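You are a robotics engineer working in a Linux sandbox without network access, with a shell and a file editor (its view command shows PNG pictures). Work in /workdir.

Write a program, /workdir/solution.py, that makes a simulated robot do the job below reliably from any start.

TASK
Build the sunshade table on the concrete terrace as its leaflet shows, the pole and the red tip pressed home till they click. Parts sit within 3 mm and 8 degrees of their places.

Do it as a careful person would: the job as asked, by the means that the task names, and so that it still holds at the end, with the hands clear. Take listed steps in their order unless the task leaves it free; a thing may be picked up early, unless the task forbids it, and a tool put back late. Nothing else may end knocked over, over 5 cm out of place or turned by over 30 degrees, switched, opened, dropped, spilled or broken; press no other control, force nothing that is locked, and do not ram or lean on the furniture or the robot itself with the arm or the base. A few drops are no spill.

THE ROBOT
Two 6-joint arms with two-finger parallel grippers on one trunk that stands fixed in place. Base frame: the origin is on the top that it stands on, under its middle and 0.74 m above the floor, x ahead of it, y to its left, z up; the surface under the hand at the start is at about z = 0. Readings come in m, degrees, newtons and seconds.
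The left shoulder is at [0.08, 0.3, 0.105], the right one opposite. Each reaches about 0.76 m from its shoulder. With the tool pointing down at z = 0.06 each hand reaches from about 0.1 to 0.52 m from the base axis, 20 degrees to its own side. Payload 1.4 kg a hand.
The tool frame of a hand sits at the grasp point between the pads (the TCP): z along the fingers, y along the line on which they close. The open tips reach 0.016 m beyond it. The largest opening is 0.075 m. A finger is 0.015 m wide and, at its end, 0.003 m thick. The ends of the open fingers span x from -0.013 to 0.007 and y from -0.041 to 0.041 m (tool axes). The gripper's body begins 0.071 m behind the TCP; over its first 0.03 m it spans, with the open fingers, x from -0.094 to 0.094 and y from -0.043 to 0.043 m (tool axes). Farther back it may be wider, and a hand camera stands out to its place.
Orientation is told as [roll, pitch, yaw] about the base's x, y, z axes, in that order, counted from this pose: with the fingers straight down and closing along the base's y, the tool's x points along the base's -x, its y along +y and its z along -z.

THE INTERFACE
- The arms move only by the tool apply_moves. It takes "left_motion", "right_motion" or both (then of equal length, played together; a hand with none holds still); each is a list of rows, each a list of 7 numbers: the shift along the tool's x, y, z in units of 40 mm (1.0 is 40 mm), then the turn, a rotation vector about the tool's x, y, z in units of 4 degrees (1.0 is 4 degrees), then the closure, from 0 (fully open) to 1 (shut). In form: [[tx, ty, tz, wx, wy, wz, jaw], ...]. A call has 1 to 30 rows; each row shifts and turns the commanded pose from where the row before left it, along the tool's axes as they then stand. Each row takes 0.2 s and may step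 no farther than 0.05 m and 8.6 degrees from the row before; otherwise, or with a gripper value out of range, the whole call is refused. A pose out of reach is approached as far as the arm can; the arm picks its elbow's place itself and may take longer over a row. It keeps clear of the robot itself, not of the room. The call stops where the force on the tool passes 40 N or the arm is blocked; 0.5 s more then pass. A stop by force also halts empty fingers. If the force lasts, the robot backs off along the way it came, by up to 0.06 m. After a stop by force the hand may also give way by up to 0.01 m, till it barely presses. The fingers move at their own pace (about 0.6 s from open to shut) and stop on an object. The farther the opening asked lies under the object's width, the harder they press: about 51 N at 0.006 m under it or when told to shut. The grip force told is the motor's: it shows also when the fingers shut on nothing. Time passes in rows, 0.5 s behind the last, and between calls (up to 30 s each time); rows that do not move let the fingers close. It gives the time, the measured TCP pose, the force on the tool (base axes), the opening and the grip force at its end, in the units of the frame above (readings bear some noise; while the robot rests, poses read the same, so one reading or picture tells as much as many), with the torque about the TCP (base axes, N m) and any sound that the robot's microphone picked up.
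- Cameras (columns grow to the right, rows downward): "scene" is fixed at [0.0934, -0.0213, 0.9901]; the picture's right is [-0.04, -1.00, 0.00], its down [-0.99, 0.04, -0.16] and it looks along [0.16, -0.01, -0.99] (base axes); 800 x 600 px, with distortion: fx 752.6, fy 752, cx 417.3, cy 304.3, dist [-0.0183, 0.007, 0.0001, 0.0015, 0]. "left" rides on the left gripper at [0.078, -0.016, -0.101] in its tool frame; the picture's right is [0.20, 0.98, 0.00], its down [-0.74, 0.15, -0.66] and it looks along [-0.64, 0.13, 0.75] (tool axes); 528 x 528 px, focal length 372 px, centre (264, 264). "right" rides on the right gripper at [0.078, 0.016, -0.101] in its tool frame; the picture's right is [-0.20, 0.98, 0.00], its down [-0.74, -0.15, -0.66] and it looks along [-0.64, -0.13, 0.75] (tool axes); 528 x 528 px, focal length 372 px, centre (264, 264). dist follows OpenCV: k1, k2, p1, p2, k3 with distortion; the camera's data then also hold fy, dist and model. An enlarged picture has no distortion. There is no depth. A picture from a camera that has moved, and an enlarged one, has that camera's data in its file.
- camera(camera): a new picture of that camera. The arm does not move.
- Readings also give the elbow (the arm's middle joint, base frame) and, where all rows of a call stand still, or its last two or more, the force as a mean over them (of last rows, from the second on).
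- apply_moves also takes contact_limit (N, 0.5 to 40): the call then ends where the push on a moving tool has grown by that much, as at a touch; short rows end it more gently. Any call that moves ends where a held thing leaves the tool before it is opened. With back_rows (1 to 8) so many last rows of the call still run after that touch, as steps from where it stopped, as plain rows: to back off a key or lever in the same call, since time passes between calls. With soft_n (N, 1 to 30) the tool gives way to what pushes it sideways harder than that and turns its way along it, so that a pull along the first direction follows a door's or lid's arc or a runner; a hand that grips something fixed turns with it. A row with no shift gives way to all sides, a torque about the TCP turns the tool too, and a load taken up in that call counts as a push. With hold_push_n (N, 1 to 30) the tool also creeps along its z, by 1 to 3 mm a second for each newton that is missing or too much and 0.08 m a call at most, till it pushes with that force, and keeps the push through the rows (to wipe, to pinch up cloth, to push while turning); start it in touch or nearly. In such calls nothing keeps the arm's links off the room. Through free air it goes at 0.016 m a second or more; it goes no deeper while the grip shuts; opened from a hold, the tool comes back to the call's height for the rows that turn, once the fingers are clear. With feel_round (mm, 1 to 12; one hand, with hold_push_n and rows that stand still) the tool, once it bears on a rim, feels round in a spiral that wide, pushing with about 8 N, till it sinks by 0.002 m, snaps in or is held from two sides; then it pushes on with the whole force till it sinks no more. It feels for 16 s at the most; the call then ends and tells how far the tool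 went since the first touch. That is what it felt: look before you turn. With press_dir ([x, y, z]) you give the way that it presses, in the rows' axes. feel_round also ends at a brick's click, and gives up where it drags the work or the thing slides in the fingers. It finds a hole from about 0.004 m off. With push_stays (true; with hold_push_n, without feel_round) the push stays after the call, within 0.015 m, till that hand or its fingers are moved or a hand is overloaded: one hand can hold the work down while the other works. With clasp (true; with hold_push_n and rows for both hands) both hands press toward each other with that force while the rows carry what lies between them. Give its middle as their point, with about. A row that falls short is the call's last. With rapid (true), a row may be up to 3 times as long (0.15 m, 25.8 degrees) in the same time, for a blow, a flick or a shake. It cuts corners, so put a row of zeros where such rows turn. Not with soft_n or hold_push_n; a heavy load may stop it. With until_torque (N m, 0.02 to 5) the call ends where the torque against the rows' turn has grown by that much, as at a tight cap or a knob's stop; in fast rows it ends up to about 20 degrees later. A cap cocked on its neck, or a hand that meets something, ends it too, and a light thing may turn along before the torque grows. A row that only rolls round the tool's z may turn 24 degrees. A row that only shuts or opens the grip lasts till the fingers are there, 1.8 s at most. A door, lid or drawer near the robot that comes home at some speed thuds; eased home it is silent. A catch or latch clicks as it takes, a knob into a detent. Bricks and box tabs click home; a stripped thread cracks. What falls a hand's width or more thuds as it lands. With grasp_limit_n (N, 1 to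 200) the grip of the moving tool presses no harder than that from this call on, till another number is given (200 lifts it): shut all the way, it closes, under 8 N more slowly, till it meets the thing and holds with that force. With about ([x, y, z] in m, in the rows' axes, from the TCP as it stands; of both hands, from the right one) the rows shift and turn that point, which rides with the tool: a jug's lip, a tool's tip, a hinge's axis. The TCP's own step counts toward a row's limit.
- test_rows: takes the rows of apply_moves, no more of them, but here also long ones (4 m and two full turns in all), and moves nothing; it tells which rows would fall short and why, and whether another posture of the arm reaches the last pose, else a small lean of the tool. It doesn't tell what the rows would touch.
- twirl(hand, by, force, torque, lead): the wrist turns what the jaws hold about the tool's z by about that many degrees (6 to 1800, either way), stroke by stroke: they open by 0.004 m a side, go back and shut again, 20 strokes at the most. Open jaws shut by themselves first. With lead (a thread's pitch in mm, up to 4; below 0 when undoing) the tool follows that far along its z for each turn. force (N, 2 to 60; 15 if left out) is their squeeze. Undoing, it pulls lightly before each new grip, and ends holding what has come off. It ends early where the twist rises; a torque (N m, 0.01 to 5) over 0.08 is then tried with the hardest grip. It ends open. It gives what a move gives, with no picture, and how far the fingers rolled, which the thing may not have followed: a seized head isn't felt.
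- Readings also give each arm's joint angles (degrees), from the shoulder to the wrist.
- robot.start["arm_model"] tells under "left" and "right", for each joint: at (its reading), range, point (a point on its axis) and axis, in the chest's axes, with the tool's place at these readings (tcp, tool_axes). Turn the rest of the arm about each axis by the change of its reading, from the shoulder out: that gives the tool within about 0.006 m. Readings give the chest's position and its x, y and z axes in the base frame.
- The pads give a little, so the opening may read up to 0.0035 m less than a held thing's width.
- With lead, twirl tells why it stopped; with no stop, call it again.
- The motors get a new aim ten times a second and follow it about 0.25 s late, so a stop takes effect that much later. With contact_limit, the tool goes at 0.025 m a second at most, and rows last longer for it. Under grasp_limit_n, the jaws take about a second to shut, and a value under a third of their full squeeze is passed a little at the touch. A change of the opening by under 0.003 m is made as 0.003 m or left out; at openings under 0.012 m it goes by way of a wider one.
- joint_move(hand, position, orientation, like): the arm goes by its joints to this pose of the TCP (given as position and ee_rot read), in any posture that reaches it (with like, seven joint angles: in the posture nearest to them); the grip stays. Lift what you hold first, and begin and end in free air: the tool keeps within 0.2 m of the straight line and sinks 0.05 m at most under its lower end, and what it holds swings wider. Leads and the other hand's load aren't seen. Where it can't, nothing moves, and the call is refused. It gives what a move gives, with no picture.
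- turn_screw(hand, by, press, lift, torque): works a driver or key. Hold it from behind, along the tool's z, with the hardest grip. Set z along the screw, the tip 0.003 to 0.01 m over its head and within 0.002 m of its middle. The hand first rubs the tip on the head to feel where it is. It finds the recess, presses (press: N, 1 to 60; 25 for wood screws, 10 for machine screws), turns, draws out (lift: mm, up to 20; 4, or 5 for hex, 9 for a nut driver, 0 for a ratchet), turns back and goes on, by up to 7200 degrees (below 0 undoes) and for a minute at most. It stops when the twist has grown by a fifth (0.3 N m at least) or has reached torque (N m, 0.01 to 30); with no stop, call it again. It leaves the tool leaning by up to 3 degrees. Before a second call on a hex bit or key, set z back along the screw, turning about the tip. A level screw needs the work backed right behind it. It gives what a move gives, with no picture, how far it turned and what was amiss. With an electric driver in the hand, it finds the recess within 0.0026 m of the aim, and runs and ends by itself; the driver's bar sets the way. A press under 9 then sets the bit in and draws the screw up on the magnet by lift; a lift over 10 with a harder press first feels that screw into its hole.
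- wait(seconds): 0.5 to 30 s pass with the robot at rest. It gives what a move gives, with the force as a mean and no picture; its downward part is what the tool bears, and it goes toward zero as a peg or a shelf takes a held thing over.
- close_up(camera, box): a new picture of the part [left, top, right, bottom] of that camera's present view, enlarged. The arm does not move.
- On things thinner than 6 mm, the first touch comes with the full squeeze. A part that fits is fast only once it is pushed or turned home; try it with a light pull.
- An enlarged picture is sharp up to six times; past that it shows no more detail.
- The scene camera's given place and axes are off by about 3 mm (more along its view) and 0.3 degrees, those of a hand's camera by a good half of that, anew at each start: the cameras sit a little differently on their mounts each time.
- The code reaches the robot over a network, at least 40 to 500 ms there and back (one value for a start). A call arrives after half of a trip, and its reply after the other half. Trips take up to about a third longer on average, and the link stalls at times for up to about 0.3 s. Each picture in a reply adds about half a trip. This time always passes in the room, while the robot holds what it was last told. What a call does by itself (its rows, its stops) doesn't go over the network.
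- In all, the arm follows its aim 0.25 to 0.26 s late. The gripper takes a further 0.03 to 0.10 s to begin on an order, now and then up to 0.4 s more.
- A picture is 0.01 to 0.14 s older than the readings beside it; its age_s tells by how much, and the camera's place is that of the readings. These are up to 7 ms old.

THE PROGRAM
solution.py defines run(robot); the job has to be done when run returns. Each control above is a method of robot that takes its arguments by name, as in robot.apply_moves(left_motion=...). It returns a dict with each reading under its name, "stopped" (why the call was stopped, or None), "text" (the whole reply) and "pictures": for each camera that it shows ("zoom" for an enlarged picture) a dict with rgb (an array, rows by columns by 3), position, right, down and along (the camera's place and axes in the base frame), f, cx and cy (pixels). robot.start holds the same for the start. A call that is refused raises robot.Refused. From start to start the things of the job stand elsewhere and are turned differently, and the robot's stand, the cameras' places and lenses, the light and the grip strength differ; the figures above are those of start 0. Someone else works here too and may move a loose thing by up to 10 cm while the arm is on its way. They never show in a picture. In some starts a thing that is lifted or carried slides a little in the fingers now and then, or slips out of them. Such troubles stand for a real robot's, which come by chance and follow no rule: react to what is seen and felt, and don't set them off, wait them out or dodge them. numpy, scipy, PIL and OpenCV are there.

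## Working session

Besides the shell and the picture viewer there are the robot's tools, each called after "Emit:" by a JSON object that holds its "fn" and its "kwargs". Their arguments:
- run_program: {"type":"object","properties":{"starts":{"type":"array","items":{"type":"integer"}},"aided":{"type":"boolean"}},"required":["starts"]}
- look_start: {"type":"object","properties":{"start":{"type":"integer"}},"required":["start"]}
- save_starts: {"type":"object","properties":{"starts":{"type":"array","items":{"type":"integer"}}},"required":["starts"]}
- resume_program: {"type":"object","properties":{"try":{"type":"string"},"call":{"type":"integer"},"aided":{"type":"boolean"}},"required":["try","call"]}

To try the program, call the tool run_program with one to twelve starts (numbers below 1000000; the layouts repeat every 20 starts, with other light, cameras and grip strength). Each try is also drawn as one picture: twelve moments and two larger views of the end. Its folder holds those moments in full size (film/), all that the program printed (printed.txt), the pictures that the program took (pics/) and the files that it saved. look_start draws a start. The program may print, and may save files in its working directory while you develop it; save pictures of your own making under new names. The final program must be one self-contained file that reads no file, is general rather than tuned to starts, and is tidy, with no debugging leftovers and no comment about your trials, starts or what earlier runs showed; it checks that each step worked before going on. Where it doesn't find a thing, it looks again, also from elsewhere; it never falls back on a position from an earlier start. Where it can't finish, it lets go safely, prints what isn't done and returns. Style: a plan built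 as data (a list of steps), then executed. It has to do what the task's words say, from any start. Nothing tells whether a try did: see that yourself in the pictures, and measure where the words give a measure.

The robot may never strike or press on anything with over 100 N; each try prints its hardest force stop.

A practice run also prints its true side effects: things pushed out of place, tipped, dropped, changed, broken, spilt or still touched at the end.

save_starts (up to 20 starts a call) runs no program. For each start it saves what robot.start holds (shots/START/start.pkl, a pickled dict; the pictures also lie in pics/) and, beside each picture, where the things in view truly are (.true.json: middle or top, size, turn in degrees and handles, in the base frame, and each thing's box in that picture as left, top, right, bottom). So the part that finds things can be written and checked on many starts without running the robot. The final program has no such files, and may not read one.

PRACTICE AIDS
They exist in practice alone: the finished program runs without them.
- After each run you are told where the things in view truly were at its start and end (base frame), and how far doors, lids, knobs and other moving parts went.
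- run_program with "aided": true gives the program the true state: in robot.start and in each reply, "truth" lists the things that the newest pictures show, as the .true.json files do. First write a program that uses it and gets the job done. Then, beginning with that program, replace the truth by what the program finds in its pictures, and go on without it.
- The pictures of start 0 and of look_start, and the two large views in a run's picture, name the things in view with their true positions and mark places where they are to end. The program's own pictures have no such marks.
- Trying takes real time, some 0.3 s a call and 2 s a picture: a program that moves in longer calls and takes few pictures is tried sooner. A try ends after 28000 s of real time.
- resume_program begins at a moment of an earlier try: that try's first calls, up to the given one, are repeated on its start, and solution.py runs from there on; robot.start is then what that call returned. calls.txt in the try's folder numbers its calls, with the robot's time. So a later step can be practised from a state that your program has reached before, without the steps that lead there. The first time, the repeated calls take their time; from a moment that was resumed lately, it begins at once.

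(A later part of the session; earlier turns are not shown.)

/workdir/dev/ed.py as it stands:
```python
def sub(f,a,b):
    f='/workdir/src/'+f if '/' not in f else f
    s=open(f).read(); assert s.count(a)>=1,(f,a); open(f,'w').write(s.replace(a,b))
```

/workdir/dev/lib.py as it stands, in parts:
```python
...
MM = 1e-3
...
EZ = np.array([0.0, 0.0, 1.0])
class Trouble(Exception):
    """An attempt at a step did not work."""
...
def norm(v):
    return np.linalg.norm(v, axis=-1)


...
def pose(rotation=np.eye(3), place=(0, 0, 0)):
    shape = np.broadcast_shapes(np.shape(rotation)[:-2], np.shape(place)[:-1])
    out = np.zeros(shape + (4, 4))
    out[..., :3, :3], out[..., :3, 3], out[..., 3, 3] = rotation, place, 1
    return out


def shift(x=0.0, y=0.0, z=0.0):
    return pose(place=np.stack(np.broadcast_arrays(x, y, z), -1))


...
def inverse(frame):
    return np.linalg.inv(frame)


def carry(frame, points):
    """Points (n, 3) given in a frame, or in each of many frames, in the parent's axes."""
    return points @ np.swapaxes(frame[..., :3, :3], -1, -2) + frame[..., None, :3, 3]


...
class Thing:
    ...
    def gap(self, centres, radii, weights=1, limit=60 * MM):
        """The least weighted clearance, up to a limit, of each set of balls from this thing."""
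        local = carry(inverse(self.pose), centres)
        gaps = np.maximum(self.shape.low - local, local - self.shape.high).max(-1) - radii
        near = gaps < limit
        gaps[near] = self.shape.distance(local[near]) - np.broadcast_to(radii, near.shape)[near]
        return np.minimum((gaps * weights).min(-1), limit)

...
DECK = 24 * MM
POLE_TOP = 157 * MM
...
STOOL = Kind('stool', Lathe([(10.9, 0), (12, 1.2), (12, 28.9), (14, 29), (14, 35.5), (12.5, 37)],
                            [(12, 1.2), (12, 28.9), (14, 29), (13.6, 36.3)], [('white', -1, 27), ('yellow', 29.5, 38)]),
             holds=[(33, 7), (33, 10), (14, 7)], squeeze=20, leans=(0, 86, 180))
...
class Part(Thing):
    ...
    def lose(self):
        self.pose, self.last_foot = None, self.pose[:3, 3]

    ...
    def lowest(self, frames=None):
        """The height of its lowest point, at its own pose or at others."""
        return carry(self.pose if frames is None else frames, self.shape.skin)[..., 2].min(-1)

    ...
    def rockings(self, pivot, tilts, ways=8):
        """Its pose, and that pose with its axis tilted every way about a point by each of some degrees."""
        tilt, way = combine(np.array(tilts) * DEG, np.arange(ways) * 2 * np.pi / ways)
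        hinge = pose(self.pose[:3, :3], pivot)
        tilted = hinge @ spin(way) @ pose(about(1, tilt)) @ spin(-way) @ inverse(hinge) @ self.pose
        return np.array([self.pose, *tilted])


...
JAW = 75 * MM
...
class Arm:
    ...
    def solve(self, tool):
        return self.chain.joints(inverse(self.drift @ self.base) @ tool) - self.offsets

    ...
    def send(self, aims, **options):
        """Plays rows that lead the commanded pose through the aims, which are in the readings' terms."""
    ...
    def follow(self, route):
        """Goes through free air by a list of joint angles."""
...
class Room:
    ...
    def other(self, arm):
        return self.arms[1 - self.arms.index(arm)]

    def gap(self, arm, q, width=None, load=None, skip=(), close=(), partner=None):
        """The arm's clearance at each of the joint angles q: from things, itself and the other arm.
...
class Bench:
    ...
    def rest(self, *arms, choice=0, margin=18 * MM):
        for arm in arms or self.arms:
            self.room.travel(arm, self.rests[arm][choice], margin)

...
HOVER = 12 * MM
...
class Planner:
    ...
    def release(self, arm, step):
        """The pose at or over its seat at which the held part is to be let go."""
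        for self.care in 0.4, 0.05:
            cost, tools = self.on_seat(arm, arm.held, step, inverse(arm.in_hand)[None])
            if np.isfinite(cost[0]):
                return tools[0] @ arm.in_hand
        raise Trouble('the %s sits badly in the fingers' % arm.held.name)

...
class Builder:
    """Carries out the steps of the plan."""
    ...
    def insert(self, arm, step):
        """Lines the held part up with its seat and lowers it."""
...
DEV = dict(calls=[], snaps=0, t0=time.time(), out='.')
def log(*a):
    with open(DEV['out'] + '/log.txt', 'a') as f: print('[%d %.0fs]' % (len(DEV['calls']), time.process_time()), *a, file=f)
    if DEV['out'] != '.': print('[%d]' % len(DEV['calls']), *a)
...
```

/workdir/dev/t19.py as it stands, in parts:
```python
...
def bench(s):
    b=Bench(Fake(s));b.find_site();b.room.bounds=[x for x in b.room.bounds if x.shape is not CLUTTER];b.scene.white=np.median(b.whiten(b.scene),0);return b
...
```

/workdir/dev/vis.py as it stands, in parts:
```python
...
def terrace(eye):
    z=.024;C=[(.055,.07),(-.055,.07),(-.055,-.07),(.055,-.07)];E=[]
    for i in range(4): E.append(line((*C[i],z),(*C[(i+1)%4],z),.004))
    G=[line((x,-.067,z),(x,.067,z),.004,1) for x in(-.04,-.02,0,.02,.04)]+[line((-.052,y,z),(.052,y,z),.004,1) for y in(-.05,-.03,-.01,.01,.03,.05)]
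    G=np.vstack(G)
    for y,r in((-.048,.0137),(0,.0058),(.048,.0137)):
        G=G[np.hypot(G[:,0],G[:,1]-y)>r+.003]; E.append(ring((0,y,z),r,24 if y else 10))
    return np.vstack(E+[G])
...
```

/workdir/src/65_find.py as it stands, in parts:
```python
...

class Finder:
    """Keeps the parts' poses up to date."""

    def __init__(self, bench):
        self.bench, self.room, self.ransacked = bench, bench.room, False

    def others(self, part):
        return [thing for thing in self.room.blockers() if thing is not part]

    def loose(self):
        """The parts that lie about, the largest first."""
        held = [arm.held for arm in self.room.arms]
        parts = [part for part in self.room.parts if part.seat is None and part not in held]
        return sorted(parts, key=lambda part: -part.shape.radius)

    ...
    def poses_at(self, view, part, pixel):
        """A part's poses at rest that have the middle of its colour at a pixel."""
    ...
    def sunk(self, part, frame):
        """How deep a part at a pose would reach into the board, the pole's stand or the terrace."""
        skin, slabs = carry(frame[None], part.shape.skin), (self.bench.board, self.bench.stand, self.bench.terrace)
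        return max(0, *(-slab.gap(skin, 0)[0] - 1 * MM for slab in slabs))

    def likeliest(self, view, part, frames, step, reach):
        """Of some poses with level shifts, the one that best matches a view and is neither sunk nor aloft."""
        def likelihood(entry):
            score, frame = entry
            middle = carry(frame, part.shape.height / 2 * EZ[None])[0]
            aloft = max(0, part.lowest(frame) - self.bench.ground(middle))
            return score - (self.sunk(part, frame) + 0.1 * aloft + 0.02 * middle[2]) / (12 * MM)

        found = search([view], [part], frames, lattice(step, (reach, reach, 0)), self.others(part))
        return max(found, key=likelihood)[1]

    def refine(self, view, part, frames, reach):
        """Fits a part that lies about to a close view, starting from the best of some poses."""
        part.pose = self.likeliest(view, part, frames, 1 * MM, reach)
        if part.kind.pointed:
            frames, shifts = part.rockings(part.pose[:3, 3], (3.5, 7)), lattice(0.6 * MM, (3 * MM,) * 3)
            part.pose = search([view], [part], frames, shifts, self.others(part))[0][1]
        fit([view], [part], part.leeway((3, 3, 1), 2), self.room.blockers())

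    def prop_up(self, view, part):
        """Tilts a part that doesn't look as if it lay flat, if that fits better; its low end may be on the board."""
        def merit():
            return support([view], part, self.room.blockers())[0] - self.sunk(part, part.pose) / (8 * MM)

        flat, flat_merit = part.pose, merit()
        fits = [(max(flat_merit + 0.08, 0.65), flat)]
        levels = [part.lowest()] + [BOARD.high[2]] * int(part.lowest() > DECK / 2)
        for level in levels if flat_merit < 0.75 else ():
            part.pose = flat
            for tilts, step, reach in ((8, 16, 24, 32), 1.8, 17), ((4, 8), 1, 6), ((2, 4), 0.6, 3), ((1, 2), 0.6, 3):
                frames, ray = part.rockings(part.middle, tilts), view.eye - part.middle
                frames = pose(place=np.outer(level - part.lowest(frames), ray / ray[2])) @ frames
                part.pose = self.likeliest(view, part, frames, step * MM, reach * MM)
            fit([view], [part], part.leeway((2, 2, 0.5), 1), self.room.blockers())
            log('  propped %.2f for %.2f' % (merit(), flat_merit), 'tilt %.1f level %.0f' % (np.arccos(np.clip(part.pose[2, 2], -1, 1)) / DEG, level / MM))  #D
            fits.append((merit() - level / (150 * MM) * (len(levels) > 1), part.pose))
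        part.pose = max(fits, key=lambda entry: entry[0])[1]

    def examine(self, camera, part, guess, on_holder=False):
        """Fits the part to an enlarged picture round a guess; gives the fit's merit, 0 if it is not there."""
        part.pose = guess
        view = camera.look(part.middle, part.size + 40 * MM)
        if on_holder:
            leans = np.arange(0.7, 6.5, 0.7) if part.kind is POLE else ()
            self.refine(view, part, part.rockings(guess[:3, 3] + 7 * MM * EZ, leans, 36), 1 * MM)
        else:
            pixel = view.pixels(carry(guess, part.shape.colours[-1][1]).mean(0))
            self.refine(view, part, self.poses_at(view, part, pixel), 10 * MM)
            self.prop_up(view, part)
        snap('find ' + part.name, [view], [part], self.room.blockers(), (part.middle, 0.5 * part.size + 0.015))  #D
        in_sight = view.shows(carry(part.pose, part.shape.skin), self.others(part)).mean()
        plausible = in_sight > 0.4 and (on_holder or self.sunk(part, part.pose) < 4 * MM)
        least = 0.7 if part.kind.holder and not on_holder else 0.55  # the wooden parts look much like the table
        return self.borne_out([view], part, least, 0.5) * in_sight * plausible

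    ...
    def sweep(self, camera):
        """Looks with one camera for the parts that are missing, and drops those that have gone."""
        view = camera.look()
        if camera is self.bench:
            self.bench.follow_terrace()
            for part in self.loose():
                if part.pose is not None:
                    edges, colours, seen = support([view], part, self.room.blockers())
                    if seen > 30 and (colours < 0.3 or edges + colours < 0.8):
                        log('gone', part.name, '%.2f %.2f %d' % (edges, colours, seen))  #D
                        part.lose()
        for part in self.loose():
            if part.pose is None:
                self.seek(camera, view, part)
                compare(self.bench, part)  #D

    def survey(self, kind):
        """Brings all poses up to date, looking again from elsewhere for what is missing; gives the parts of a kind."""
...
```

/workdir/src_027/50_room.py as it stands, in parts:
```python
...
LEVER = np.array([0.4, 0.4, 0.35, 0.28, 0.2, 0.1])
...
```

```bash
cd /workdir && python3 - <<'E'
import sys;sys.path.insert(0,'dev')
from ed import sub
sub('src/65_find.py','max(flat_merit + 0.08, 0.65), flat)]','max(flat_merit + 0.08, 0.72), flat)]')
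sub('src/65_find.py','''    def likeliest(self''','''    def swallowed(self, part):
        """Whether a part's pose has it within a larger one that lies about, so that it must be a mistake."""
        axis = carry(part.pose, np.outer(np.linspace(0, part.shape.height, 9), EZ))
        return any((other.gap(axis[:, None], 0) < 0).mean() > 0.3 for other in self.loose()
                   if other.pose is not None and other.shape.radius > part.shape.radius)

    def likeliest(self''')
sub('src/65_find.py','''            self.refine(view, part, self.poses_at(view, part, pixel), 10 * MM)
''','''            self.refine(view, part, self.poses_at(view, part, pixel), 10 * MM)
            part.pose = at_level(view, part, part.pose, max(part.lowest(), 0))
''')
sub('src/65_find.py','''                frames, ray = part.rockings(part.middle, tilts), view.eye - part.middle
                frames = pose(place=np.outer(level - part.lowest(frames), ray / ray[2])) @ frames
''','''                frames = at_level(view, part, part.rockings(part.middle, tilts), level)
''')
sub('src/65_find.py','''class Finder:''','''def at_level(view, part, frames, level):
    """A part's poses, shifted along the line of sight till their lowest points are at a level."""
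    ray = view.eye - part.middle
    return pose(place=np.multiply.outer(level - part.lowest(frames), ray / ray[2])) @ frames


class Finder:''')
sub('src/65_find.py','''        plausible = in_sight > 0.4 and (on_holder or self.sunk(part, part.pose) < 4 * MM)''','''        plausible = in_sight > 0.4 and (on_holder or self.sunk(part, part.pose) < 4 * MM and not self.swallowed(part))''')
sub('src/65_find.py','''                    if seen > 30 and (colours < 0.3 or edges + colours < 0.8):
                        log('gone', part.name, '%.2f %.2f %d' % (edges, colours, seen))  #D
                        part.lose()
        for part in self.loose():
            if part.pose is None:
''','''                    if seen > 30 and (colours < 0.3 or edges + colours < 0.8):
                        log('gone', part.name, '%.2f %.2f %d' % (edges, colours, seen))  #D
                        part.lose()
        for part in self.loose():
            if part.pose is not None and self.swallowed(part):
                log('swallowed', part.name)  #D
                part.lose()
            if part.pose is None:
''')
E
python3 dev/replay.py runs/031_start80 2>&1 | sed -n '/stool into the left/,$p' | cut -c1-150 | head -40; cat dev/t33.py
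```

```text
[64] ===== stool into the left well
[66] terrace [0. 0. 0.] -0.0 deg 1.00 490
[67]   support large canopy 0.95 0.99 224
[67]   at large canopy [  50.1 -165.    26.5] tilt 0.1 
[68]   propped 0.94 for 0.72 tilt 6.5 level 0
[68]   support small canopy 0.99 1.00 148
[68]   at small canopy [ -89.4 -309.5   17.7] tilt 6.5 
[69]   support round table top 1.00 0.99 100
[69]   at round table top [ 49.9 150.   15.2] tilt 0.2 
[70]   support stool 0.92 0.78 96
[70]   at stool [-83.  -45.9  24.5] tilt 0.3 
[71]   support stool 0.82 0.84 158
[71]   at stool [  -3.7 -328.5   13.7] tilt 83.6 
[72]   support short blue sleeve 1.00 0.84 69
[72]   at short blue sleeve [-88.9  30.   21. ] tilt 0.1 
[73]   propped 0.00 for 0.00 tilt 90.0 level 6
[73]   support long pink sleeve 0.00 0.00 0
[74]   propped 0.00 for 0.00 tilt 90.0 level 6
[74]   support long pink sleeve 0.00 0.00 0
[75]   propped 0.00 for 0.00 tilt 90.0 level 6
[75]   support long pink sleeve 0.00 0.00 0
[75]   MISSING long pink sleeve
[76]   propped 0.00 for 0.00 tilt 90.0 level 6
[76]   support red tip 0.00 0.00 0
[77]   propped 0.55 for 0.71 tilt 128.5 level 6
[77]   support red tip 0.71 0.72 56
[77]   at red tip [-89.4 242.4  13. ] tilt 88.7 
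[78]   support bamboo pole 0.81 0.95 202
[78]   at bamboo pole [ 54.8 241.8  83.4] tilt 0.8 
[80] terrace [-0. -0.  0.] -0.0 deg 1.00 490
[81]   propped 0.00 for 0.00 tilt 90.0 level 6
[81]   support long pink sleeve 0.00 0.00 0
diverged at 81: close_up ['camera', 'box'] for apply_moves ['left_motion']
"""survey on snapshots: close-ups are the recorded ones that cover the point, else cut from the whole picture"""
import sys,glob,os,time;sys.path.insert(0,'dev')
import lib,snapshot
from lib import *
from replay import *
DEV['out']='view'
if not os.environ.get('SNAP'): lib.snap=lambda *a:None
def job(run,f,rp):
    i=int(os.path.basename(f)[:4]);b,_=snapshot.restore(lib,f,rp)
    j=next(k for k in range(i,len(rp.calls)) if rp.calls[k][0]=='camera' and rp.calls[k][1]['camera']=='scene')
    for k in range(i,j):
        if rp.calls[k][0]=='apply_moves':
            for a in b.room.arms: a.drift=np.eye(4);a.note(tool_reading(rp.calls[k][2],a.hand))
    DEV['calls'][:]=[(0,0,{})]*j+[rp.calls[j]];DEV['ter']=None
    zooms=[];k=j+1
    while rp.calls[k][0]=='close_up': zooms.append(rp.calls[k]);k+=1
    whole=decode(rp.calls[j][2])['pictures']['scene']
    def photo(robot,camera,w,point,span):
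        if point is None: return whole
        px=w.pixels(point);half=max(w.size[0]/12,.5*span*w.focal/norm(point-w.eye))
        for z in zooms:
            l,t,r,bo=z[1]['box']
            if abs(px-[(l+r)/2,(t+bo)/2]).max()<.3*half and .7<(bo-t)/2/half<1.5: return decode(z[2])['pictures']['zoom']
        v=View(whole,w.pose);s=300/half;o=px-[half*4/3,half];print('      (cut)')
        return dict(rgb=cv2.warpAffine(v.rgb,np.array([[s,0,-o[0]*s],[0,s,-o[1]*s]]),(800,600),flags=cv2.INTER_CUBIC),f=v.focal*s,cx=(v.centre[0]-o[0])*s+.5,cy=(v.centre[1]-o[1])*s+.5)
    lib.photograph=photo
    for p in b.finder.loose():
        if os.environ.get('LOSE','-') in p.name: p.pose=None
    t=time.time();print('==',run,i);b.finder.sweep(b.bench);print('%.0f s'%(time.time()-t))
for run in sys.argv[1:]:
    run,_,at=run.partition(':');rp=Replay(run)
    job(run,sorted(glob.glob(run+'/state/*%s_attempt.pkl'%at))[0],rp)
```

```bash
cd /workdir && cat dev/drop.py; for d in runs/024* runs/025* runs/022*; do echo "$d: $(tail -1 $d/printed.txt | cut -c1-70) | $(grep -h DROP $d/log.txt | cut -d']' -f2- | tr '\n' ';' | cut -c1-150)"; done
```

```text
# practice only: lets each part go once, early on its way, to exercise the recovery
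_insert = Builder.insert
def _dropping_insert(self, arm, step):
    done = DEV.setdefault('dropped', set())
    rng = DEV.setdefault('rng', np.random.default_rng(int(abs(self.bench.terrace.pose[0, 3]) * 1e7)))
    if step.name in done or step is PLAN[1]: return _insert(self, arm, step)
    done.add(step.name)
    for _ in range(20):
        goal = shift(*rng.uniform(-.025, .025, 2), rng.uniform(0, .025)) @ arm.tool
        q = arm.solve(goal)
        if arm.chain.usable(q, .3) and self.room.gap(arm, q[None])[0] > 8 * MM:
            arm.follow([arm.q, q]); break
    log('DROP', arm.held.name, arm.held.middle / MM)
    arm.closure = np.clip(1 - (arm.width + 8 * MM) / JAW, 0, 1)
    with suppress(Trouble): arm.send([arm.aim] * 4)
    arm.closure = 1.0
    with suppress(Trouble): arm.send([arm.aim])
    raise Trouble('let go on purpose')
Builder.insert = _dropping_insert
runs/024_start21: The sunshade table is built. | 
runs/024_start25: The sunshade table is built. | 
runs/024_start30: The sunshade table is built. | 
runs/024_start31: The sunshade table is built. | 
runs/024_start33: The sunshade table is built. | 
runs/024_start34: The sunshade table is built. | 
runs/024_start35: The sunshade table is built. | 
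runs/024_start36: The sunshade table is built. | 
runs/024_start37: The sunshade table is built. | 
runs/024_start38: The sunshade table is built. | 
runs/024_start39: The sunshade table is built. | 
runs/025_start40: The sunshade table is built. | 
runs/025_start42: The sunshade table is built. | 
runs/025_start43: The sunshade table is built. | 
runs/025_start44: The sunshade table is built. | 
runs/025_start46: The sunshade table is built. | 
runs/025_start47: The sunshade table is built. | 
runs/025_start48: The sunshade table is built. | 
runs/025_start49: The sunshade table is built. | 
runs/025_start50: The sunshade table is built. | 
runs/025_start52: The sunshade table is built. | 
runs/025_start55: The sunshade table is built. | 
runs/025_start57: The sunshade table is built. | 
runs/022_start0: Not done: pole into the terrace; short sleeve onto the pole; table top |  DROP stool [235.9 -21.3  48.7]; DROP bamboo pole [386.9 258.1 121.4];
runs/022_start15: Not done: red tip onto the pole |  DROP stool [225.9 -63.2  46.5]; DROP bamboo pole [389.  200.8 139.4]; DROP short blue sleeve [423.2 269.   44. ]; DROP round table top [388.5 122.7  
runs/022_start17: Not done: pole into the terrace; short sleeve onto the pole; table top |  DROP stool [ 170.2 -205.6   55.7]; DROP bamboo pole [309.  216.2 126.4];
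runs/022_start18: Not done: pole into the terrace; short sleeve onto the pole; table top |  DROP stool [ 239.8 -215.9   63.1]; DROP bamboo pole [377.2 183.6 127.3];
runs/022_start3: Not done: red tip onto the pole |  DROP stool [ 238.1 -168.1   44.3]; DROP bamboo pole [403.6 247.2 134.5]; DROP short blue sleeve [337.1 239.6  52.4]; DROP round table top [392.8 187.
runs/022_start6: Not done: pole into the terrace; short sleeve onto the pole; table top |  DROP stool [114.  -70.5  36.9]; DROP bamboo pole [272.8 285.  131.3];
```

```bash
cd /workdir && cat > dev/drop2.py <<'E'


# practice only: lets some parts go once, somewhere on their way to the seat, to exercise the recovery
_insert = Builder.insert
def _dropping_insert(self, arm, step):
    done = DEV.setdefault('dropped', set())
    rng = DEV.setdefault('rng', np.random.default_rng(int(abs(self.bench.terrace.pose[0, 3]) * 1e7)))
    if step.name in done: return _insert(self, arm, step)
    done.add(step.name)
    if rng.random() > (0.25 if step.kind is STOOL else 0.5): return _insert(self, arm, step)
    frame = self.planner.release(arm, step)
    hover = (POLE_TOP if step.on_pole else DECK) + HOVER
    self.bench.rest(self.room.other(arm))
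    route = self.room.route(arm, arm.solve(shift(z=hover - frame[2, 3]) @ frame @ inverse(arm.in_hand)), 18 * MM)
    lengths = np.r_[0, np.cumsum(norm(np.diff(route, axis=0) * LEVER))]
    at = rng.uniform(0.1, 0.9) * lengths[-1]
    q = np.array([np.interp(at, lengths, j) for j in np.transpose(route)])
    arm.follow([r for r, l in zip(route, lengths) if l < at] + [q])
    log('DROP', arm.held.name, (inverse(self.bench.terrace.pose) @ arm.held.pose)[:3, 3] / MM)
    arm.closure = np.clip(1 - (arm.width + 8 * MM) / JAW, 0, 1)
    with suppress(Trouble): arm.send([arm.aim] * 4)
    arm.closure = 1.0
    with suppress(Trouble): arm.send([arm.aim])
    raise Trouble('let go on purpose')
Builder.insert = _dropping_insert
E
sed -n 15,62p src/50_room.py; python3 build.py dev dev/drop2.py
```

```text
    def things(self):
        return self.fixed + [part for part in self.parts if part.pose is not None]

    def obstacles(self):
        """The things, the bounds, and the room that a part which isn't located may take up."""
        return self.things() + self.bounds + [haunt for part, haunt in self.haunts.items() if part.pose is None]

    def blockers(self):
        return self.things() + [arm.body() for arm in self.arms]

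    def other(self, arm):
        return self.arms[1 - self.arms.index(arm)]

    def gap(self, arm, q, width=None, load=None, skip=(), close=(), partner=None):
        """The arm's clearance at each of the joint angles q: from things, itself and the other arm.

        close are things that the fingers may all but touch.
        partner is a list of joint angles that the other arm may have; left out, it stays as it is.
        """
        centres, radii = arm.balls(q, arm.width if width is None else width, arm.load() if load is None else load)
        low, high = centres.min((0, 1)), centres.max((0, 1))
        reach = ((low + high)[None, None] / 2, norm(high - low) / 2 + 80 * MM)
        nimble = np.r_[NIMBLE, np.ones(len(radii) - len(NIMBLE))]
        gaps = [thing.gap(centres, radii, nimble if thing in close else 1) for thing in self.obstacles()
                if thing is not arm.held and thing not in skip and thing.gap(*reach)[0] < 10 * MM]
        coarse = np.flatnonzero((radii > 12 * MM) | (np.arange(len(radii)) % 6 == 0))
        centres, radii = centres[:, coarse], radii[coarse]
        other = self.other(arm)
        for angles in [other.q] if partner is None else partner:
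            body = other.body(angles)
            keep = (body.radii > 12 * MM) | (np.arange(len(body.radii)) % 6 == 0)
            gaps.append(apart(centres, radii, body.centres[keep], body.radii[keep]) - 15 * MM)
        upper, hand = len(LINKS[0]), sum(map(len, LINKS))
        for near in (centres[:, :upper], radii[:upper] + 6 * MM), (arm.column[:, :3], arm.column[:, 3] + 30 * MM):
            gaps.append(3 * apart(centres[:, hand:], radii[hand:], *near))
        return np.min([*gaps, arm.chain.outreach(q) - 45 * MM], 0)

    def route(self, arm, goal, margin):
        """A list of joint angles that leads the arm to the goal, by two trees that grow together."""
        ends = np.array([arm.q, goal])
        spare = self.gap(arm, ends) - 3 * MM

        def free(a, b):
            q = np.linspace(a, b, 2 + int(norm((b - a) * LEVER) / (10 * MM)))
            need = np.minimum(margin, (spare + 0.15 * norm((q[:, None] - ends) * LEVER)).min(1))
            return q, np.logical_and.accumulate(self.gap(arm, q) >= need)

        def grow(tree, target):
dev 2325 lines
```

Emit:
{"fn": "run_program", "kwargs": {"starts": [0,1,2,3,5,6,7,10,12,15,17,19], "aided": true}}

```text
start 0: the program ran to its end; ended at 2559 s after 752 calls; force stops 0; side effects: none; picture: runs/032_start0/film.png
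truly, at the start (base frame, m): toy stool middle [0.247, -0.026, 0.025], turned -84.0 degrees; toy stool middle [0.327, -0.31, 0.013], turned -153.0 degrees; short paper sleeve middle [0.241, 0.05, 0.021], turned 106.0 degrees; round table top middle [0.38, 0.17, 0.015], turned -90.0 degrees; long paper sleeve middle [0.256, 0.115, 0.031], turned 121.0 degrees; large canopy middle [0.38, -0.147, 0.027], turned -90.0 degrees; small canopy middle [0.241, -0.289, 0.018], turned 42.0 degrees; bamboo pole middle [0.385, 0.262, 0.084], turned 90.0 degrees; sunshade tip middle [0.241, 0.262, 0.013], turned 106.0 degrees; tower staircase middle [0.275, -0.5, 0.035], turned -90.0 degrees; water chute middle [0.438, -0.567, 0.048], turned -90.0 degrees; wooden parts holder middle [0.41, -0.575, 0.044], turned -90.0 degrees; beaded lane line middle [0.375, -0.575, 0.023], turned -90.0 degrees; sunshade work board middle [0.34, 0.02, 0.012], turned -90.0 degrees; concrete terrace middle [0.33, 0.02, 0.015], turned -90.0 degrees; sunshade table leaflet middle [0.586, 0.017, 0.133], turned -92.0 degrees
truly, at the end (base frame, m): toy stool middle [0.33, 0.068, 0.029], turned -54.0 degrees; toy stool middle [0.33, -0.028, 0.029], turned 19.0 degrees; short paper sleeve middle [0.241, 0.05, 0.021], turned 106.0 degrees; round table top middle [0.38, 0.17, 0.015], turned -90.0 degrees; long paper sleeve middle [0.255, 0.115, 0.031], turned 120.0 degrees; large canopy middle [0.38, -0.147, 0.027], turned -90.0 degrees; small canopy middle [0.241, -0.289, 0.018], turned 42.0 degrees; bamboo pole middle [0.321, 0.128, 0.036], turned 88.0 degrees; sunshade tip middle [0.239, 0.262, 0.013], turned -171.0 degrees; tower staircase middle [0.275, -0.5, 0.035], turned -90.0 degrees;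 beaded lane line middle [0.375, -0.575, 0.023], turned -90.0 degrees; water chute middle [0.438, -0.567, 0.048], turned -90.0 degrees; wooden parts holder middle [0.41, -0.575, 0.044], turned -90.0 degrees
stool into the right well: let go on purpose
pole into the terrace: let go on purpose
pole into the terrace: the bamboo pole is nowhere to be seen
pole into the terrace: the bamboo pole is nowhere to be seen
pole into the terrace: the bamboo pole is nowhere to be seen
pole into the terrace: the bamboo pole is nowhere to be seen
pole into the terrace: the bamboo pole is nowhere to be seen
pole into the terrace: the bamboo pole is nowhere to be seen
pole into the terrace: the bamboo pole is nowhere to be seen
Not done: pole into the terrace; short sleeve onto the pole; table top onto the pole; long sleeve onto the pole; large canopy onto the pole; small canopy onto the pole; red tip onto the pole

start 1: the program ran to its end; ended at 1328 s after 860 calls; force stops 0; side effects: none; picture: runs/032_start1/film.png
truly, at the start (base frame, m): toy stool middle [0.234, 0.091, 0.025], turned 58.0 degrees; toy stool middle [0.19, -0.069, 0.013], turned 83.0 degrees; short paper sleeve middle [0.249, 0.015, 0.021], turned 46.0 degrees; round table top middle [0.38, 0.12, 0.015], turned -90.0 degrees; long paper sleeve middle [0.255, 0.137, 0.031], turned -4.0 degrees; large canopy middle [0.38, -0.197, 0.027], turned -90.0 degrees; small canopy middle [0.378, -0.329, 0.02], turned -156.0 degrees; bamboo pole middle [0.385, 0.212, 0.084], turned 90.0 degrees; sunshade tip middle [0.241, 0.229, 0.013], turned -140.0 degrees; sunshade table leaflet middle [0.601, -0.122, 0.133], turned -93.0 degrees; concrete terrace middle [0.33, -0.03, 0.015], turned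 -90.0 degrees; tower staircase middle [0.275, -0.55, 0.035], turned -90.0 degrees; sunshade work board middle [0.34, -0.03, 0.012], turned -90.0 degrees; water chute middle [0.438, -0.617, 0.048], turned -90.0 degrees; wooden parts holder middle [0.41, -0.625, 0.044], turned -90.0 degrees; beaded lane line middle [0.375, -0.625, 0.023], turned -90.0 degrees
truly, at the end (base frame, m): toy stool middle [0.331, 0.018, 0.029], turned 129.0 degrees; toy stool middle [0.331, -0.078, 0.029], turned 158.0 degrees; short paper sleeve middle [0.33, -0.031, 0.039], turned 24.0 degrees; long paper sleeve middle [0.331, -0.03, 0.087], turned -28.0 degrees; large canopy middle [0.332, -0.031, 0.109], turned -50.0 degrees; small canopy middle [0.331, -0.031, 0.132], turned -90.0 degrees; sunshade tip middle [0.33, -0.03, 0.158], turned 179.0 degrees; tower staircase middle [0.275, -0.55, 0.035], turned -90.0 degrees; slide tower middle [0.275, -0.63, 0.041], turned -90.0 degrees; beaded lane line middle [0.375, -0.625, 0.023], turned -90.0 degrees; water chute middle [0.438, -0.617, 0.048], turned -90.0 degrees; wooden parts holder middle [0.41, -0.625, 0.044], turned -90.0 degrees; striped lifebuoy middle [0.225, -0.695, 0.007], turned -90.0 degrees
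large canopy onto the pole: let go on purpose
The sunshade table is built.

start 2: the program ran to its end; ended at 1252 s after 563 calls; force stops 0; side effects: none; picture: runs/032_start2/film.png
truly, at the start (base frame, m): toy stool middle [0.173, 0.139, 0.025], turned 156.0 degrees; toy stool middle [0.191, -0.015, 0.025], turned -18.0 degrees; short paper sleeve middle [0.316, 0.285, 0.015], turned 176.0 degrees; round table top middle [0.33, 0.12, 0.015], turned -90.0 degrees; long paper sleeve middle [0.156, 0.214, 0.025], turned -46.0 degrees; large canopy middle [0.33, -0.197, 0.027], turned -90.0 degrees; small canopy middle [0.349, -0.323, 0.02], turned 0.0 degrees; bamboo pole middle [0.335, 0.212, 0.084], turned 90.0 degrees; sunshade tip middle [0.154, -0.078, 0.007], turned 142.0 degrees; sunshade table leaflet middle [0.544, 0.089, 0.133], turned -91.0 degrees; concrete terrace middle [0.28, -0.03, 0.015], turned -90.0 degrees; sunshade work board middle [0.29, -0.03, 0.012], turned -90.0 degrees; tower staircase middle [0.225, -0.55, 0.035], turned -90.0 degrees; water chute middle [0.388, -0.617, 0.048], turned -90.0 degrees; wooden parts holder middle [0.36, -0.625, 0.044], turned -90.0 degrees; beaded lane line middle [0.325, -0.625, 0.023], turned -90.0 degrees
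truly, at the end (base frame, m): toy stool middle [0.28, -0.078, 0.029], turned 117.0 degrees; toy stool middle [0.28, 0.018, 0.029], turned 13.0 degrees; short paper sleeve middle [0.349, 0.128, 0.034], turned 144.0 degrees; round table top middle [0.33, 0.12, 0.015], turned -90.0 degrees; long paper sleeve middle [0.156, 0.214, 0.025], turned -46.0 degrees; large canopy middle [0.33, -0.197, 0.027], turned -90.0 degrees; small canopy middle [0.349, -0.323, 0.02], turned 0.0 degrees; bamboo pole middle [0.28, -0.03, 0.084], turned -12.0 degrees; sunshade tip middle [0.154, -0.078, 0.007], turned 142.0 degrees
stool into the right well: no free way for the right arm
pole into the terrace: let go on purpose
short sleeve onto the pole: let go on purpose
short sleeve onto the pole: the short blue sleeve is no longer where it was
short sleeve onto the pole: the short blue sleeve is no longer where it was
short sleeve onto the pole: the short blue sleeve is no longer where it was
short sleeve onto the pole: the short blue sleeve is no longer where it was
short sleeve onto the pole: the short blue sleeve is no longer where it was
short sleeve onto the pole: the short blue sleeve is no longer where it was
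short sleeve onto the pole: the short blue sleeve is no longer where it was
Not done: short sleeve onto the pole; table top onto the pole; long sleeve onto the pole; large canopy onto the pole; small canopy onto the pole; red tip onto the pole

start 3: the program ran to its end; ended at 1954 s after 1001 calls; force stops 0; side effects: none; picture: runs/032_start3/film.png
truly, at the start (base frame, m): toy stool middle [0.188, 0.102, 0.013], turned 86.0 degrees; toy stool middle [0.226, -0.162, 0.025], turned -101.0 degrees; short paper sleeve middle [0.34, 0.264, 0.021], turned -101.0 degrees; round table top middle [0.38, 0.17, 0.015], turned -90.0 degrees; long paper sleeve middle [0.326, 0.187, 0.031], turned 100.0 degrees; large canopy middle [0.38, -0.147, 0.027], turned -90.0 degrees; small canopy middle [0.231, -0.277, 0.018], turned -127.0 degrees; bamboo pole middle [0.385, 0.262, 0.084], turned 88.0 degrees; sunshade tip middle [0.231, 0.142, 0.013], turned 108.0 degrees; tower staircase middle [0.275, -0.5, 0.035], turned -90.0 degrees; water chute middle [0.438, -0.567, 0.048], turned -90.0 degrees; wooden parts holder middle [0.41, -0.575, 0.044], turned -90.0 degrees; beaded lane line middle [0.375, -0.575, 0.023], turned -90.0 degrees; sunshade work board middle [0.34, 0.02, 0.012], turned -90.0 degrees; concrete terrace middle [0.33, 0.02, 0.015], turned -90.0 degrees; slide tower middle [0.275, -0.58, 0.041], turned -90.0 degrees
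truly, at the end (base frame, m): toy stool middle [0.331, -0.028, 0.029], turned -79.0 degrees; toy stool middle [0.33, 0.068, 0.029], turned -71.0 degrees; round table top middle [0.331, 0.02, 0.058], turned -117.0 degrees; long paper sleeve middle [0.33, 0.02, 0.087], turned 93.0 degrees; large canopy middle [0.395, -0.011, 0.053], turned -60.0 degrees; small canopy middle [0.231, -0.277, 0.018], turned -127.0 degrees; bamboo pole middle [0.33, 0.02, 0.084], turned 47.0 degrees; sunshade tip middle [0.231, 0.142, 0.013], turned 108.0 degrees; concrete terrace middle [0.33, 0.02, 0.015], turned -90.0 degrees; sunshade work board middle [0.34, 0.02, 0.012], turned -90.0 degrees
long sleeve onto the pole: let go on purpose
large canopy onto the pole: let go on purpose
large canopy onto the pole: the large canopy is nowhere to be seen
large canopy onto the pole: the large canopy is nowhere to be seen
large canopy onto the pole: the large canopy is nowhere to be seen
large canopy onto the pole: the large canopy is nowhere to be seen
large canopy onto the pole: the large canopy is nowhere to be seen
large canopy onto the pole: the large canopy is nowhere to be seen
large canopy onto the pole: the large canopy is nowhere to be seen
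Not done: large canopy onto the pole; small canopy onto the pole; red tip onto the pole

start 5: the program ran to its end; ended at 1891 s after 961 calls; force stops 0; side effects: none; picture: runs/032_start5/film.png
truly, at the start (base frame, m): toy stool middle [0.185, -0.221, 0.013], turned 77.0 degrees; toy stool middle [0.222, -0.31, 0.013], turned 0.0 degrees; short paper sleeve middle [0.231, 0.118, 0.021], turned -158.0 degrees; round table top middle [0.38, 0.17, 0.015], turned -90.0 degrees; long paper sleeve middle [0.212, 0.073, 0.025], turned 123.0 degrees; large canopy middle [0.38, -0.147, 0.027], turned -90.0 degrees; small canopy middle [0.295, -0.236, 0.02], turned -90.0 degrees; bamboo pole middle [0.385, 0.262, 0.084], turned 90.0 degrees; sunshade tip middle [0.237, -0.041, 0.013], turned -140.0 degrees; tower staircase middle [0.275, -0.5, 0.035], turned -90.0 degrees; water chute middle [0.438, -0.567, 0.048], turned -90.0 degrees; wooden parts holder middle [0.41, -0.575, 0.044], turned -90.0 degrees; sunshade work board middle [0.34, 0.02, 0.012], turned -90.0 degrees; beaded lane line middle [0.375, -0.575, 0.023], turned -90.0 degrees; concrete terrace middle [0.33, 0.02, 0.015], turned -90.0 degrees; sunshade table leaflet middle [0.591, 0.049, 0.133], turned -85.0 degrees
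truly, at the end (base frame, m): toy stool middle [0.33, 0.068, 0.029], turned -113.0 degrees; toy stool middle [0.33, -0.028, 0.029], turned -68.0 degrees; short paper sleeve middle [0.329, 0.02, 0.039], turned 180.0 degrees; round table top middle [0.33, 0.02, 0.058], turned -108.0 degrees; long paper sleeve middle [0.33, 0.02, 0.087], turned 105.0 degrees; large canopy middle [0.331, 0.019, 0.109], turned -50.0 degrees; small canopy middle [0.331, 0.02, 0.132], turned -50.0 degrees; bamboo pole middle [0.33, 0.02, 0.084], turned 80.0 degrees; sunshade tip middle [0.266, -0.031, 0.013], turned 13.0 degrees; striped lifebuoy middle [0.225, -0.645, 0.007], turned -90.0 degrees; slide tower middle [0.275, -0.58, 0.041], turned -90.0 degrees; tower staircase middle [0.275, -0.5, 0.035], turned -90.0 degrees
stool into the left well: let go on purpose
large canopy onto the pole: let go on purpose
small canopy onto the pole: let go on purpose
red tip onto the pole: let go on purpose
red tip onto the pole: no grasp reaches the red tip
red tip onto the pole: no grasp reaches the red tip
red tip onto the pole: no grasp reaches the red tip
red tip onto the pole: no grasp reaches the red tip
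red tip onto the pole: no grasp reaches the red tip
red tip onto the pole: no grasp reaches the red tip
red tip onto the pole: no grasp reaches the red tip
Not done: red tip onto the pole

start 6: the program ran to its end; ended at 792 s after 412 calls; force stops 0; side effects: none; picture: runs/032_start6/film.png
truly, at the start (base frame, m): toy stool middle [0.144, -0.211, 0.025], turned 110.0 degrees; toy stool middle [0.133, -0.058, 0.025], turned 87.0 degrees; short paper sleeve middle [0.229, 0.295, 0.021], turned 46.0 degrees; round table top middle [0.28, 0.17, 0.015], turned -90.0 degrees; long paper sleeve middle [0.111, 0.052, 0.025], turned 21.0 degrees; large canopy middle [0.28, -0.147, 0.027], turned -90.0 degrees; small canopy middle [0.225, -0.277, 0.02], turned 161.0 degrees; bamboo pole middle [0.285, 0.262, 0.084], turned 90.0 degrees; sunshade tip middle [0.37, 0.287, 0.007], turned 107.0 degrees; sunshade table leaflet middle [0.514, 0.062, 0.133], turned -91.0 degrees; sunshade work board middle [0.24, 0.02, 0.012], turned -90.0 degrees; concrete terrace middle [0.23, 0.02, 0.015], turned -90.0 degrees
truly, at the end (base frame, m): toy stool middle [0.23, -0.028, 0.029], turned 71.0 degrees; toy stool middle [0.23, 0.068, 0.029], turned 117.0 degrees; short paper sleeve middle [0.229, 0.295, 0.021], turned 46.0 degrees; round table top middle [0.28, 0.17, 0.015], turned -90.0 degrees; long paper sleeve middle [0.111, 0.052, 0.025], turned 21.0 degrees; large canopy middle [0.28, -0.147, 0.027], turned -90.0 degrees; small canopy middle [0.225, -0.277, 0.02], turned 161.0 degrees; bamboo pole middle [0.265, 0.17, 0.023], turned -13.0 degrees; sunshade tip middle [0.37, 0.287, 0.007], turned 107.0 degrees; sunshade work board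 middle [0.24, 0.02, 0.012], turned -90.0 degrees; concrete terrace middle [0.23, 0.02, 0.015], turned -90.0 degrees
stool into the right well: let go on purpose
pole into the terrace: let go on purpose
pole into the terrace: the fingers did not close on the bamboo pole
pole into the terrace: the fingers did not close on the bamboo pole
pole into the terrace: the fingers did not close on the bamboo pole
pole into the terrace: the fingers did not close on the bamboo pole
pole into the terrace: the fingers did not close on the bamboo pole
pole into the terrace: the fingers did not close on the bamboo pole
pole into the terrace: the fingers did not close on the bamboo pole
Not done: pole into the terrace; short sleeve onto the pole; table top onto the pole; long sleeve onto the pole; large canopy onto the pole; small canopy onto the pole; red tip onto the pole

start 7: the program ran to its end; ended at 2333 s after 1118 calls; force stops 0; side effects: none; picture: runs/032_start7/film.png
truly, at the start (base frame, m): toy stool middle [0.18, -0.114, 0.025], turned -70.0 degrees; toy stool middle [0.134, -0.162, 0.025], turned 13.0 degrees; short paper sleeve middle [0.207, 0.316, 0.021], turned -126.0 degrees; round table top middle [0.28, 0.17, 0.015], turned -90.0 degrees; long paper sleeve middle [0.216, 0.198, 0.031], turned -36.0 degrees; large canopy middle [0.28, -0.147, 0.027], turned -90.0 degrees; small canopy middle [0.278, -0.274, 0.02], turned 20.0 degrees; bamboo pole middle [0.285, 0.262, 0.084], turned 90.0 degrees; sunshade tip middle [0.145, 0.087, 0.013], turned 17.0 degrees; sunshade table leaflet middle [0.484, -0.001, 0.133], turned -90.0 degrees; tower staircase middle [0.175, -0.5, 0.035], turned -90.0 degrees; sunshade work board middle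 [0.24, 0.02, 0.012], turned -90.0 degrees; concrete terrace middle [0.23, 0.02, 0.015], turned -90.0 degrees
truly, at the end (base frame, m): toy stool middle [0.23, 0.068, 0.029], turned -30.0 degrees; toy stool middle [0.23, -0.028, 0.029], turned 163.0 degrees; round table top middle [0.23, 0.02, 0.058], turned -117.0 degrees; long paper sleeve middle [0.229, 0.02, 0.087], turned -108.0 degrees; large canopy middle [0.323, -0.012, 0.028], turned -143.0 degrees; small canopy middle [0.278, -0.274, 0.02], turned 20.0 degrees; bamboo pole middle [0.23, 0.02, 0.084], turned -128.0 degrees; sunshade tip middle [0.145, 0.088, 0.013], turned 107.0 degrees; tower staircase middle [0.175, -0.5, 0.035], turned -90.0 degrees; wooden parts holder middle [0.31, -0.575, 0.044], turned -90.0 degrees
pole into the terrace: let go on purpose
short sleeve onto the pole: let go on purpose
long sleeve onto the pole: let go on purpose
large canopy onto the pole: let go on purpose
large canopy onto the pole: the large canopy is nowhere to be seen
large canopy onto the pole: the large canopy is nowhere to be seen
large canopy onto the pole: the large canopy is nowhere to be seen
large canopy onto the pole: the large canopy is nowhere to be seen
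large canopy onto the pole: the large canopy is nowhere to be seen
large canopy onto the pole: the large canopy is nowhere to be seen
large canopy onto the pole: the large canopy is nowhere to be seen
Not done: large canopy onto the pole; small canopy onto the pole; red tip onto the pole

start 10: the program ran to its end; ended at 2348 s after 1267 calls; force stops 0; side effects: none; picture: runs/032_start10/film.png
truly, at the start (base frame, m): toy stool middle [0.247, -0.13, 0.025], turned -108.0 degrees; toy stool middle [0.595, -0.262, 0.025], turned 160.0 degrees; short paper sleeve middle [0.248, 0.211, 0.015], turned 132.0 degrees; round table top middle [0.29, 0.035, 0.015], turned -45.0 degrees; long paper sleeve middle [0.144, 0.01, 0.031], turned -9.0 degrees; large canopy middle [0.514, -0.189, 0.027], turned -45.0 degrees; small canopy middle [0.511, -0.385, 0.018], turned -12.0 degrees; bamboo pole middle [0.228, 0.104, 0.084], turned 135.0 degrees; sunshade tip middle [0.313, -0.183, 0.013], turned 53.0 degrees; concrete terrace middle [0.361, -0.106, 0.015], turned -45.0 degrees; sunshade work board middle [0.368, -0.099, 0.012], turned -45.0 degrees; sunshade table leaflet middle [0.552, 0.069, 0.133], turned -43.0 degrees; tower staircase middle [0.689, -0.513, 0.035], turned -45.0 degrees
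truly, at the end (base frame, m): toy stool middle [0.327, -0.071, 0.029], turned -113.0 degrees; short paper sleeve middle [0.361, -0.106, 0.039], turned 123.0 degrees; round table top middle [0.361, -0.106, 0.058], turned -31.0 degrees; large canopy middle [0.363, -0.106, 0.109], turned -4.0 degrees; small canopy middle [0.361, -0.104, 0.132], turned 75.0 degrees; sunshade tip middle [0.361, -0.106, 0.158], turned 41.0 degrees
stool into the right well: the stool is no longer where it was
stool into the right well: let go on purpose
short sleeve onto the pole: let go on purpose
table top onto the pole: let go on purpose
large canopy onto the pole: let go on purpose
large canopy onto the pole: the large canopy is nowhere to be seen
red tip onto the pole: let go on purpose
The sunshade table is built.

start 12: the program ran to its end; ended at 2102 s after 1150 calls; force stops 0; side effects: none; picture: runs/032_start12/film.png
truly, at the start (base frame, m): toy stool middle [0.287, -0.267, 0.025], turned -113.0 degrees; toy stool middle [0.23, 0.061, 0.025], turned 121.0 degrees; short paper sleeve middle [0.421, 0.24, 0.007], turned 179.0 degrees; round table top middle [0.38, 0.07, 0.015], turned -90.0 degrees; long paper sleeve middle [0.335, 0.215, 0.031], turned -47.0 degrees; large canopy middle [0.417, -0.287, 0.027], turned 171.0 degrees; small canopy middle [0.286, -0.375, 0.02], turned -23.0 degrees; bamboo pole middle [0.385, 0.162, 0.084], turned 90.0 degrees; sunshade tip middle [0.25, 0.141, 0.013], turned 146.0 degrees; concrete terrace middle [0.33, -0.08, 0.015], turned -90.0 degrees; sunshade work board middle [0.34, -0.08, 0.012], turned -90.0 degrees; sunshade table leaflet middle [0.606, -0.062, 0.133], turned -91.0 degrees; tower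 staircase middle [0.275, -0.6, 0.035], turned -90.0 degrees; water chute middle [0.438, -0.667, 0.048], turned -90.0 degrees; wooden parts holder middle [0.41, -0.675, 0.044], turned -90.0 degrees; beaded lane line middle [0.375, -0.675, 0.023], turned -90.0 degrees
truly, at the end (base frame, m): toy stool middle [0.331, -0.032, 0.029], turned -73.0 degrees; large canopy middle [0.329, -0.08, 0.109], turned 148.0 degrees; small canopy middle [0.331, -0.08, 0.132], turned 31.0 degrees; sunshade tip middle [0.33, -0.08, 0.158], turned 65.0 degrees; beaded lane line middle [0.375, -0.675, 0.023], turned -90.0 degrees; water chute middle [0.438, -0.667, 0.048], turned -90.0 degrees; wooden parts holder middle [0.41, -0.675, 0.044], turned -90.0 degrees; striped lifebuoy middle [0.225, -0.745, 0.007], turned -90.0 degrees
table top onto the pole: let go on purpose
large canopy onto the pole: let go on purpose
large canopy onto the pole: the large canopy is nowhere to be seen
large canopy onto the pole: the large canopy is nowhere to be seen
red tip onto the pole: let go on purpose
red tip onto the pole: the red tip is no longer where it was
The sunshade table is built.

start 15: the program ran to its end; ended at 1587 s after 991 calls; force stops 0; side effects: none; picture: runs/032_start15/film.png
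truly, at the start (base frame, m): toy stool middle [0.226, -0.08, 0.025], turned 117.0 degrees; toy stool middle [0.192, 0.019, 0.013], turned 66.0 degrees; short paper sleeve middle [0.432, 0.265, 0.021], turned 28.0 degrees; round table top middle [0.38, 0.12, 0.015], turned -90.0 degrees; long paper sleeve middle [0.26, 0.264, 0.031], turned -29.0 degrees; large canopy middle [0.38, -0.197, 0.027], turned -90.0 degrees; small canopy middle [0.239, -0.322, 0.019], turned -82.0 degrees; bamboo pole middle [0.385, 0.212, 0.084], turned 90.0 degrees; sunshade tip middle [0.221, 0.162, 0.013], turned -57.0 degrees; concrete terrace middle [0.33, -0.03, 0.015], turned -90.0 degrees; tower staircase middle [0.275, -0.55, 0.035], turned -90.0 degrees; sunshade work board middle [0.34, -0.03, 0.012], turned -90.0 degrees; water chute middle [0.438, -0.617, 0.048], turned -90.0 degrees; sunshade table leaflet middle [0.61, 0.039, 0.133], turned -92.0 degrees; wooden parts holder middle [0.41, -0.625, 0.044], turned -90.0 degrees; beaded lane line middle [0.375, -0.625, 0.023], turned -90.0 degrees
truly, at the end (base frame, m): toy stool middle [0.33, 0.018, 0.029], turned 148.0 degrees; toy stool middle [0.331, -0.078, 0.029], turned -170.0 degrees; short paper sleeve middle [0.33, -0.03, 0.039], turned 26.0 degrees; round table top middle [0.33, -0.03, 0.058], turned -99.0 degrees; large canopy middle [0.332, -0.029, 0.109], turned 29.0 degrees; small canopy middle [0.331, -0.029, 0.132], turned 28.0 degrees; sunshade tip middle [0.33, -0.03, 0.158], turned 148.0 degrees
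short sleeve onto the pole: let go on purpose
large canopy onto the pole: let go on purpose
red tip onto the pole: the left arm was stopped: stopped in row 12 (left hand): the held thing left the tool; the commanded pose is now the measured one
The sunshade table is built.

start 17: the program ran to its end; ended at 2485 s after 1261 calls; force stops 0; side effects: none; picture: runs/032_start17/film.png
truly, at the start (base frame, m): toy stool middle [0.133, 0.013, 0.013], turned -92.0 degrees; toy stool middle [0.18, -0.09, 0.025], turned 86.0 degrees; short paper sleeve middle [0.185, 0.09, 0.021], turned 74.0 degrees; round table top middle [0.33, 0.12, 0.015], turned -90.0 degrees; long paper sleeve middle [0.185, 0.16, 0.031], turned 149.0 degrees; large canopy middle [0.33, -0.197, 0.027], turned -90.0 degrees; bamboo pole middle [0.335, 0.212, 0.084], turned 90.0 degrees; sunshade tip middle [0.159, 0.24, 0.008], turned -162.0 degrees; concrete terrace middle [0.28, -0.03, 0.015], turned -90.0 degrees; sunshade work board middle [0.29, -0.03, 0.012], turned -90.0 degrees; sunshade table leaflet middle [0.541, 0.003, 0.133], turned -89.0 degrees; tower staircase middle [0.225, -0.55, 0.035], turned -90.0 degrees; water chute middle [0.388, -0.617, 0.048], turned -90.0 degrees; wooden parts holder middle [0.36, -0.625, 0.044], turned -90.0 degrees; beaded lane line middle [0.325, -0.625, 0.023], turned -90.0 degrees
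truly, at the end (base frame, m): toy stool middle [0.281, -0.078, 0.029], turned 87.0 degrees; toy stool middle [0.28, 0.018, 0.029], turned 87.0 degrees; round table top middle [0.281, -0.03, 0.058], turned -111.0 degrees; long paper sleeve middle [0.281, -0.03, 0.087], turned 116.0 degrees; large canopy middle [0.36, -0.082, 0.037], turned -148.0 degrees; small canopy middle [0.157, -0.244, 0.018], turned -1.0 degrees; bamboo pole middle [0.281, -0.03, 0.084], turned 11.0 degrees; sunshade tip middle [0.159, 0.24, 0.008], turned -165.0 degrees
stool into the right well: the stool has not found its way in
short sleeve onto the pole: let go on purpose
large canopy onto the pole: let go on purpose
large canopy onto the pole: the large canopy is nowhere to be seen
large canopy onto the pole: the large canopy is nowhere to be seen
large canopy onto the pole: the large canopy is nowhere to be seen
large canopy onto the pole: the large canopy is nowhere to be seen
large canopy onto the pole: the large canopy is nowhere to be seen
large canopy onto the pole: the large canopy is nowhere to be seen
large canopy onto the pole: the large canopy is nowhere to be seen
Not done: large canopy onto the pole; small canopy onto the pole; red tip onto the pole

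start 19: the program ran to its end; ended at 2025 s after 1194 calls; force stops 0; side effects: none; picture: runs/032_start19/film.png
truly, at the start (base frame, m): toy stool middle [0.193, -0.211, 0.013], turned -67.0 degrees; toy stool middle [0.187, -0.346, 0.013], turned 101.0 degrees; short paper sleeve middle [0.44, 0.15, 0.021], turned 160.0 degrees; round table top middle [0.38, 0.07, 0.015], turned -90.0 degrees; long paper sleeve middle [0.207, 0.229, 0.025], turned 179.0 degrees; large canopy middle [0.38, -0.247, 0.027], turned -90.0 degrees; small canopy middle [0.319, -0.375, 0.02], turned 82.0 degrees; bamboo pole middle [0.385, 0.162, 0.084], turned 90.0 degrees; sunshade tip middle [0.209, 0.025, 0.007], turned 74.0 degrees; concrete terrace middle [0.33, -0.08, 0.015], turned -90.0 degrees; sunshade work board middle [0.34, -0.08, 0.012], turned -90.0 degrees; sunshade table leaflet middle [0.597, 0.031, 0.133], turned -94.0 degrees; tower staircase middle [0.275, -0.6, 0.035], turned -90.0 degrees; wooden parts holder middle [0.41, -0.675, 0.044], turned -90.0 degrees; beaded lane line middle [0.375, -0.675, 0.023], turned -90.0 degrees
truly, at the end (base frame, m): toy stool middle [0.33, -0.128, 0.029], turned 167.0 degrees; short paper sleeve middle [0.331, -0.08, 0.039], turned -147.0 degrees; round table top middle [0.331, -0.08, 0.058], turned -118.0 degrees; large canopy middle [0.332, -0.082, 0.109], turned -49.0 degrees; small canopy middle [0.329, -0.08, 0.132], turned 150.0 degrees; bamboo pole middle [0.33, -0.08, 0.084], turned 103.0 degrees; sunshade tip middle [0.33, -0.08, 0.158], turned 27.0 degrees
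stool into the right well: let go on purpose
short sleeve onto the pole: let go on purpose
long sleeve onto the pole: let go on purpose
red tip onto the pole: let go on purpose
red tip onto the pole: the red tip has not found its way in
The sunshade table is built.
```

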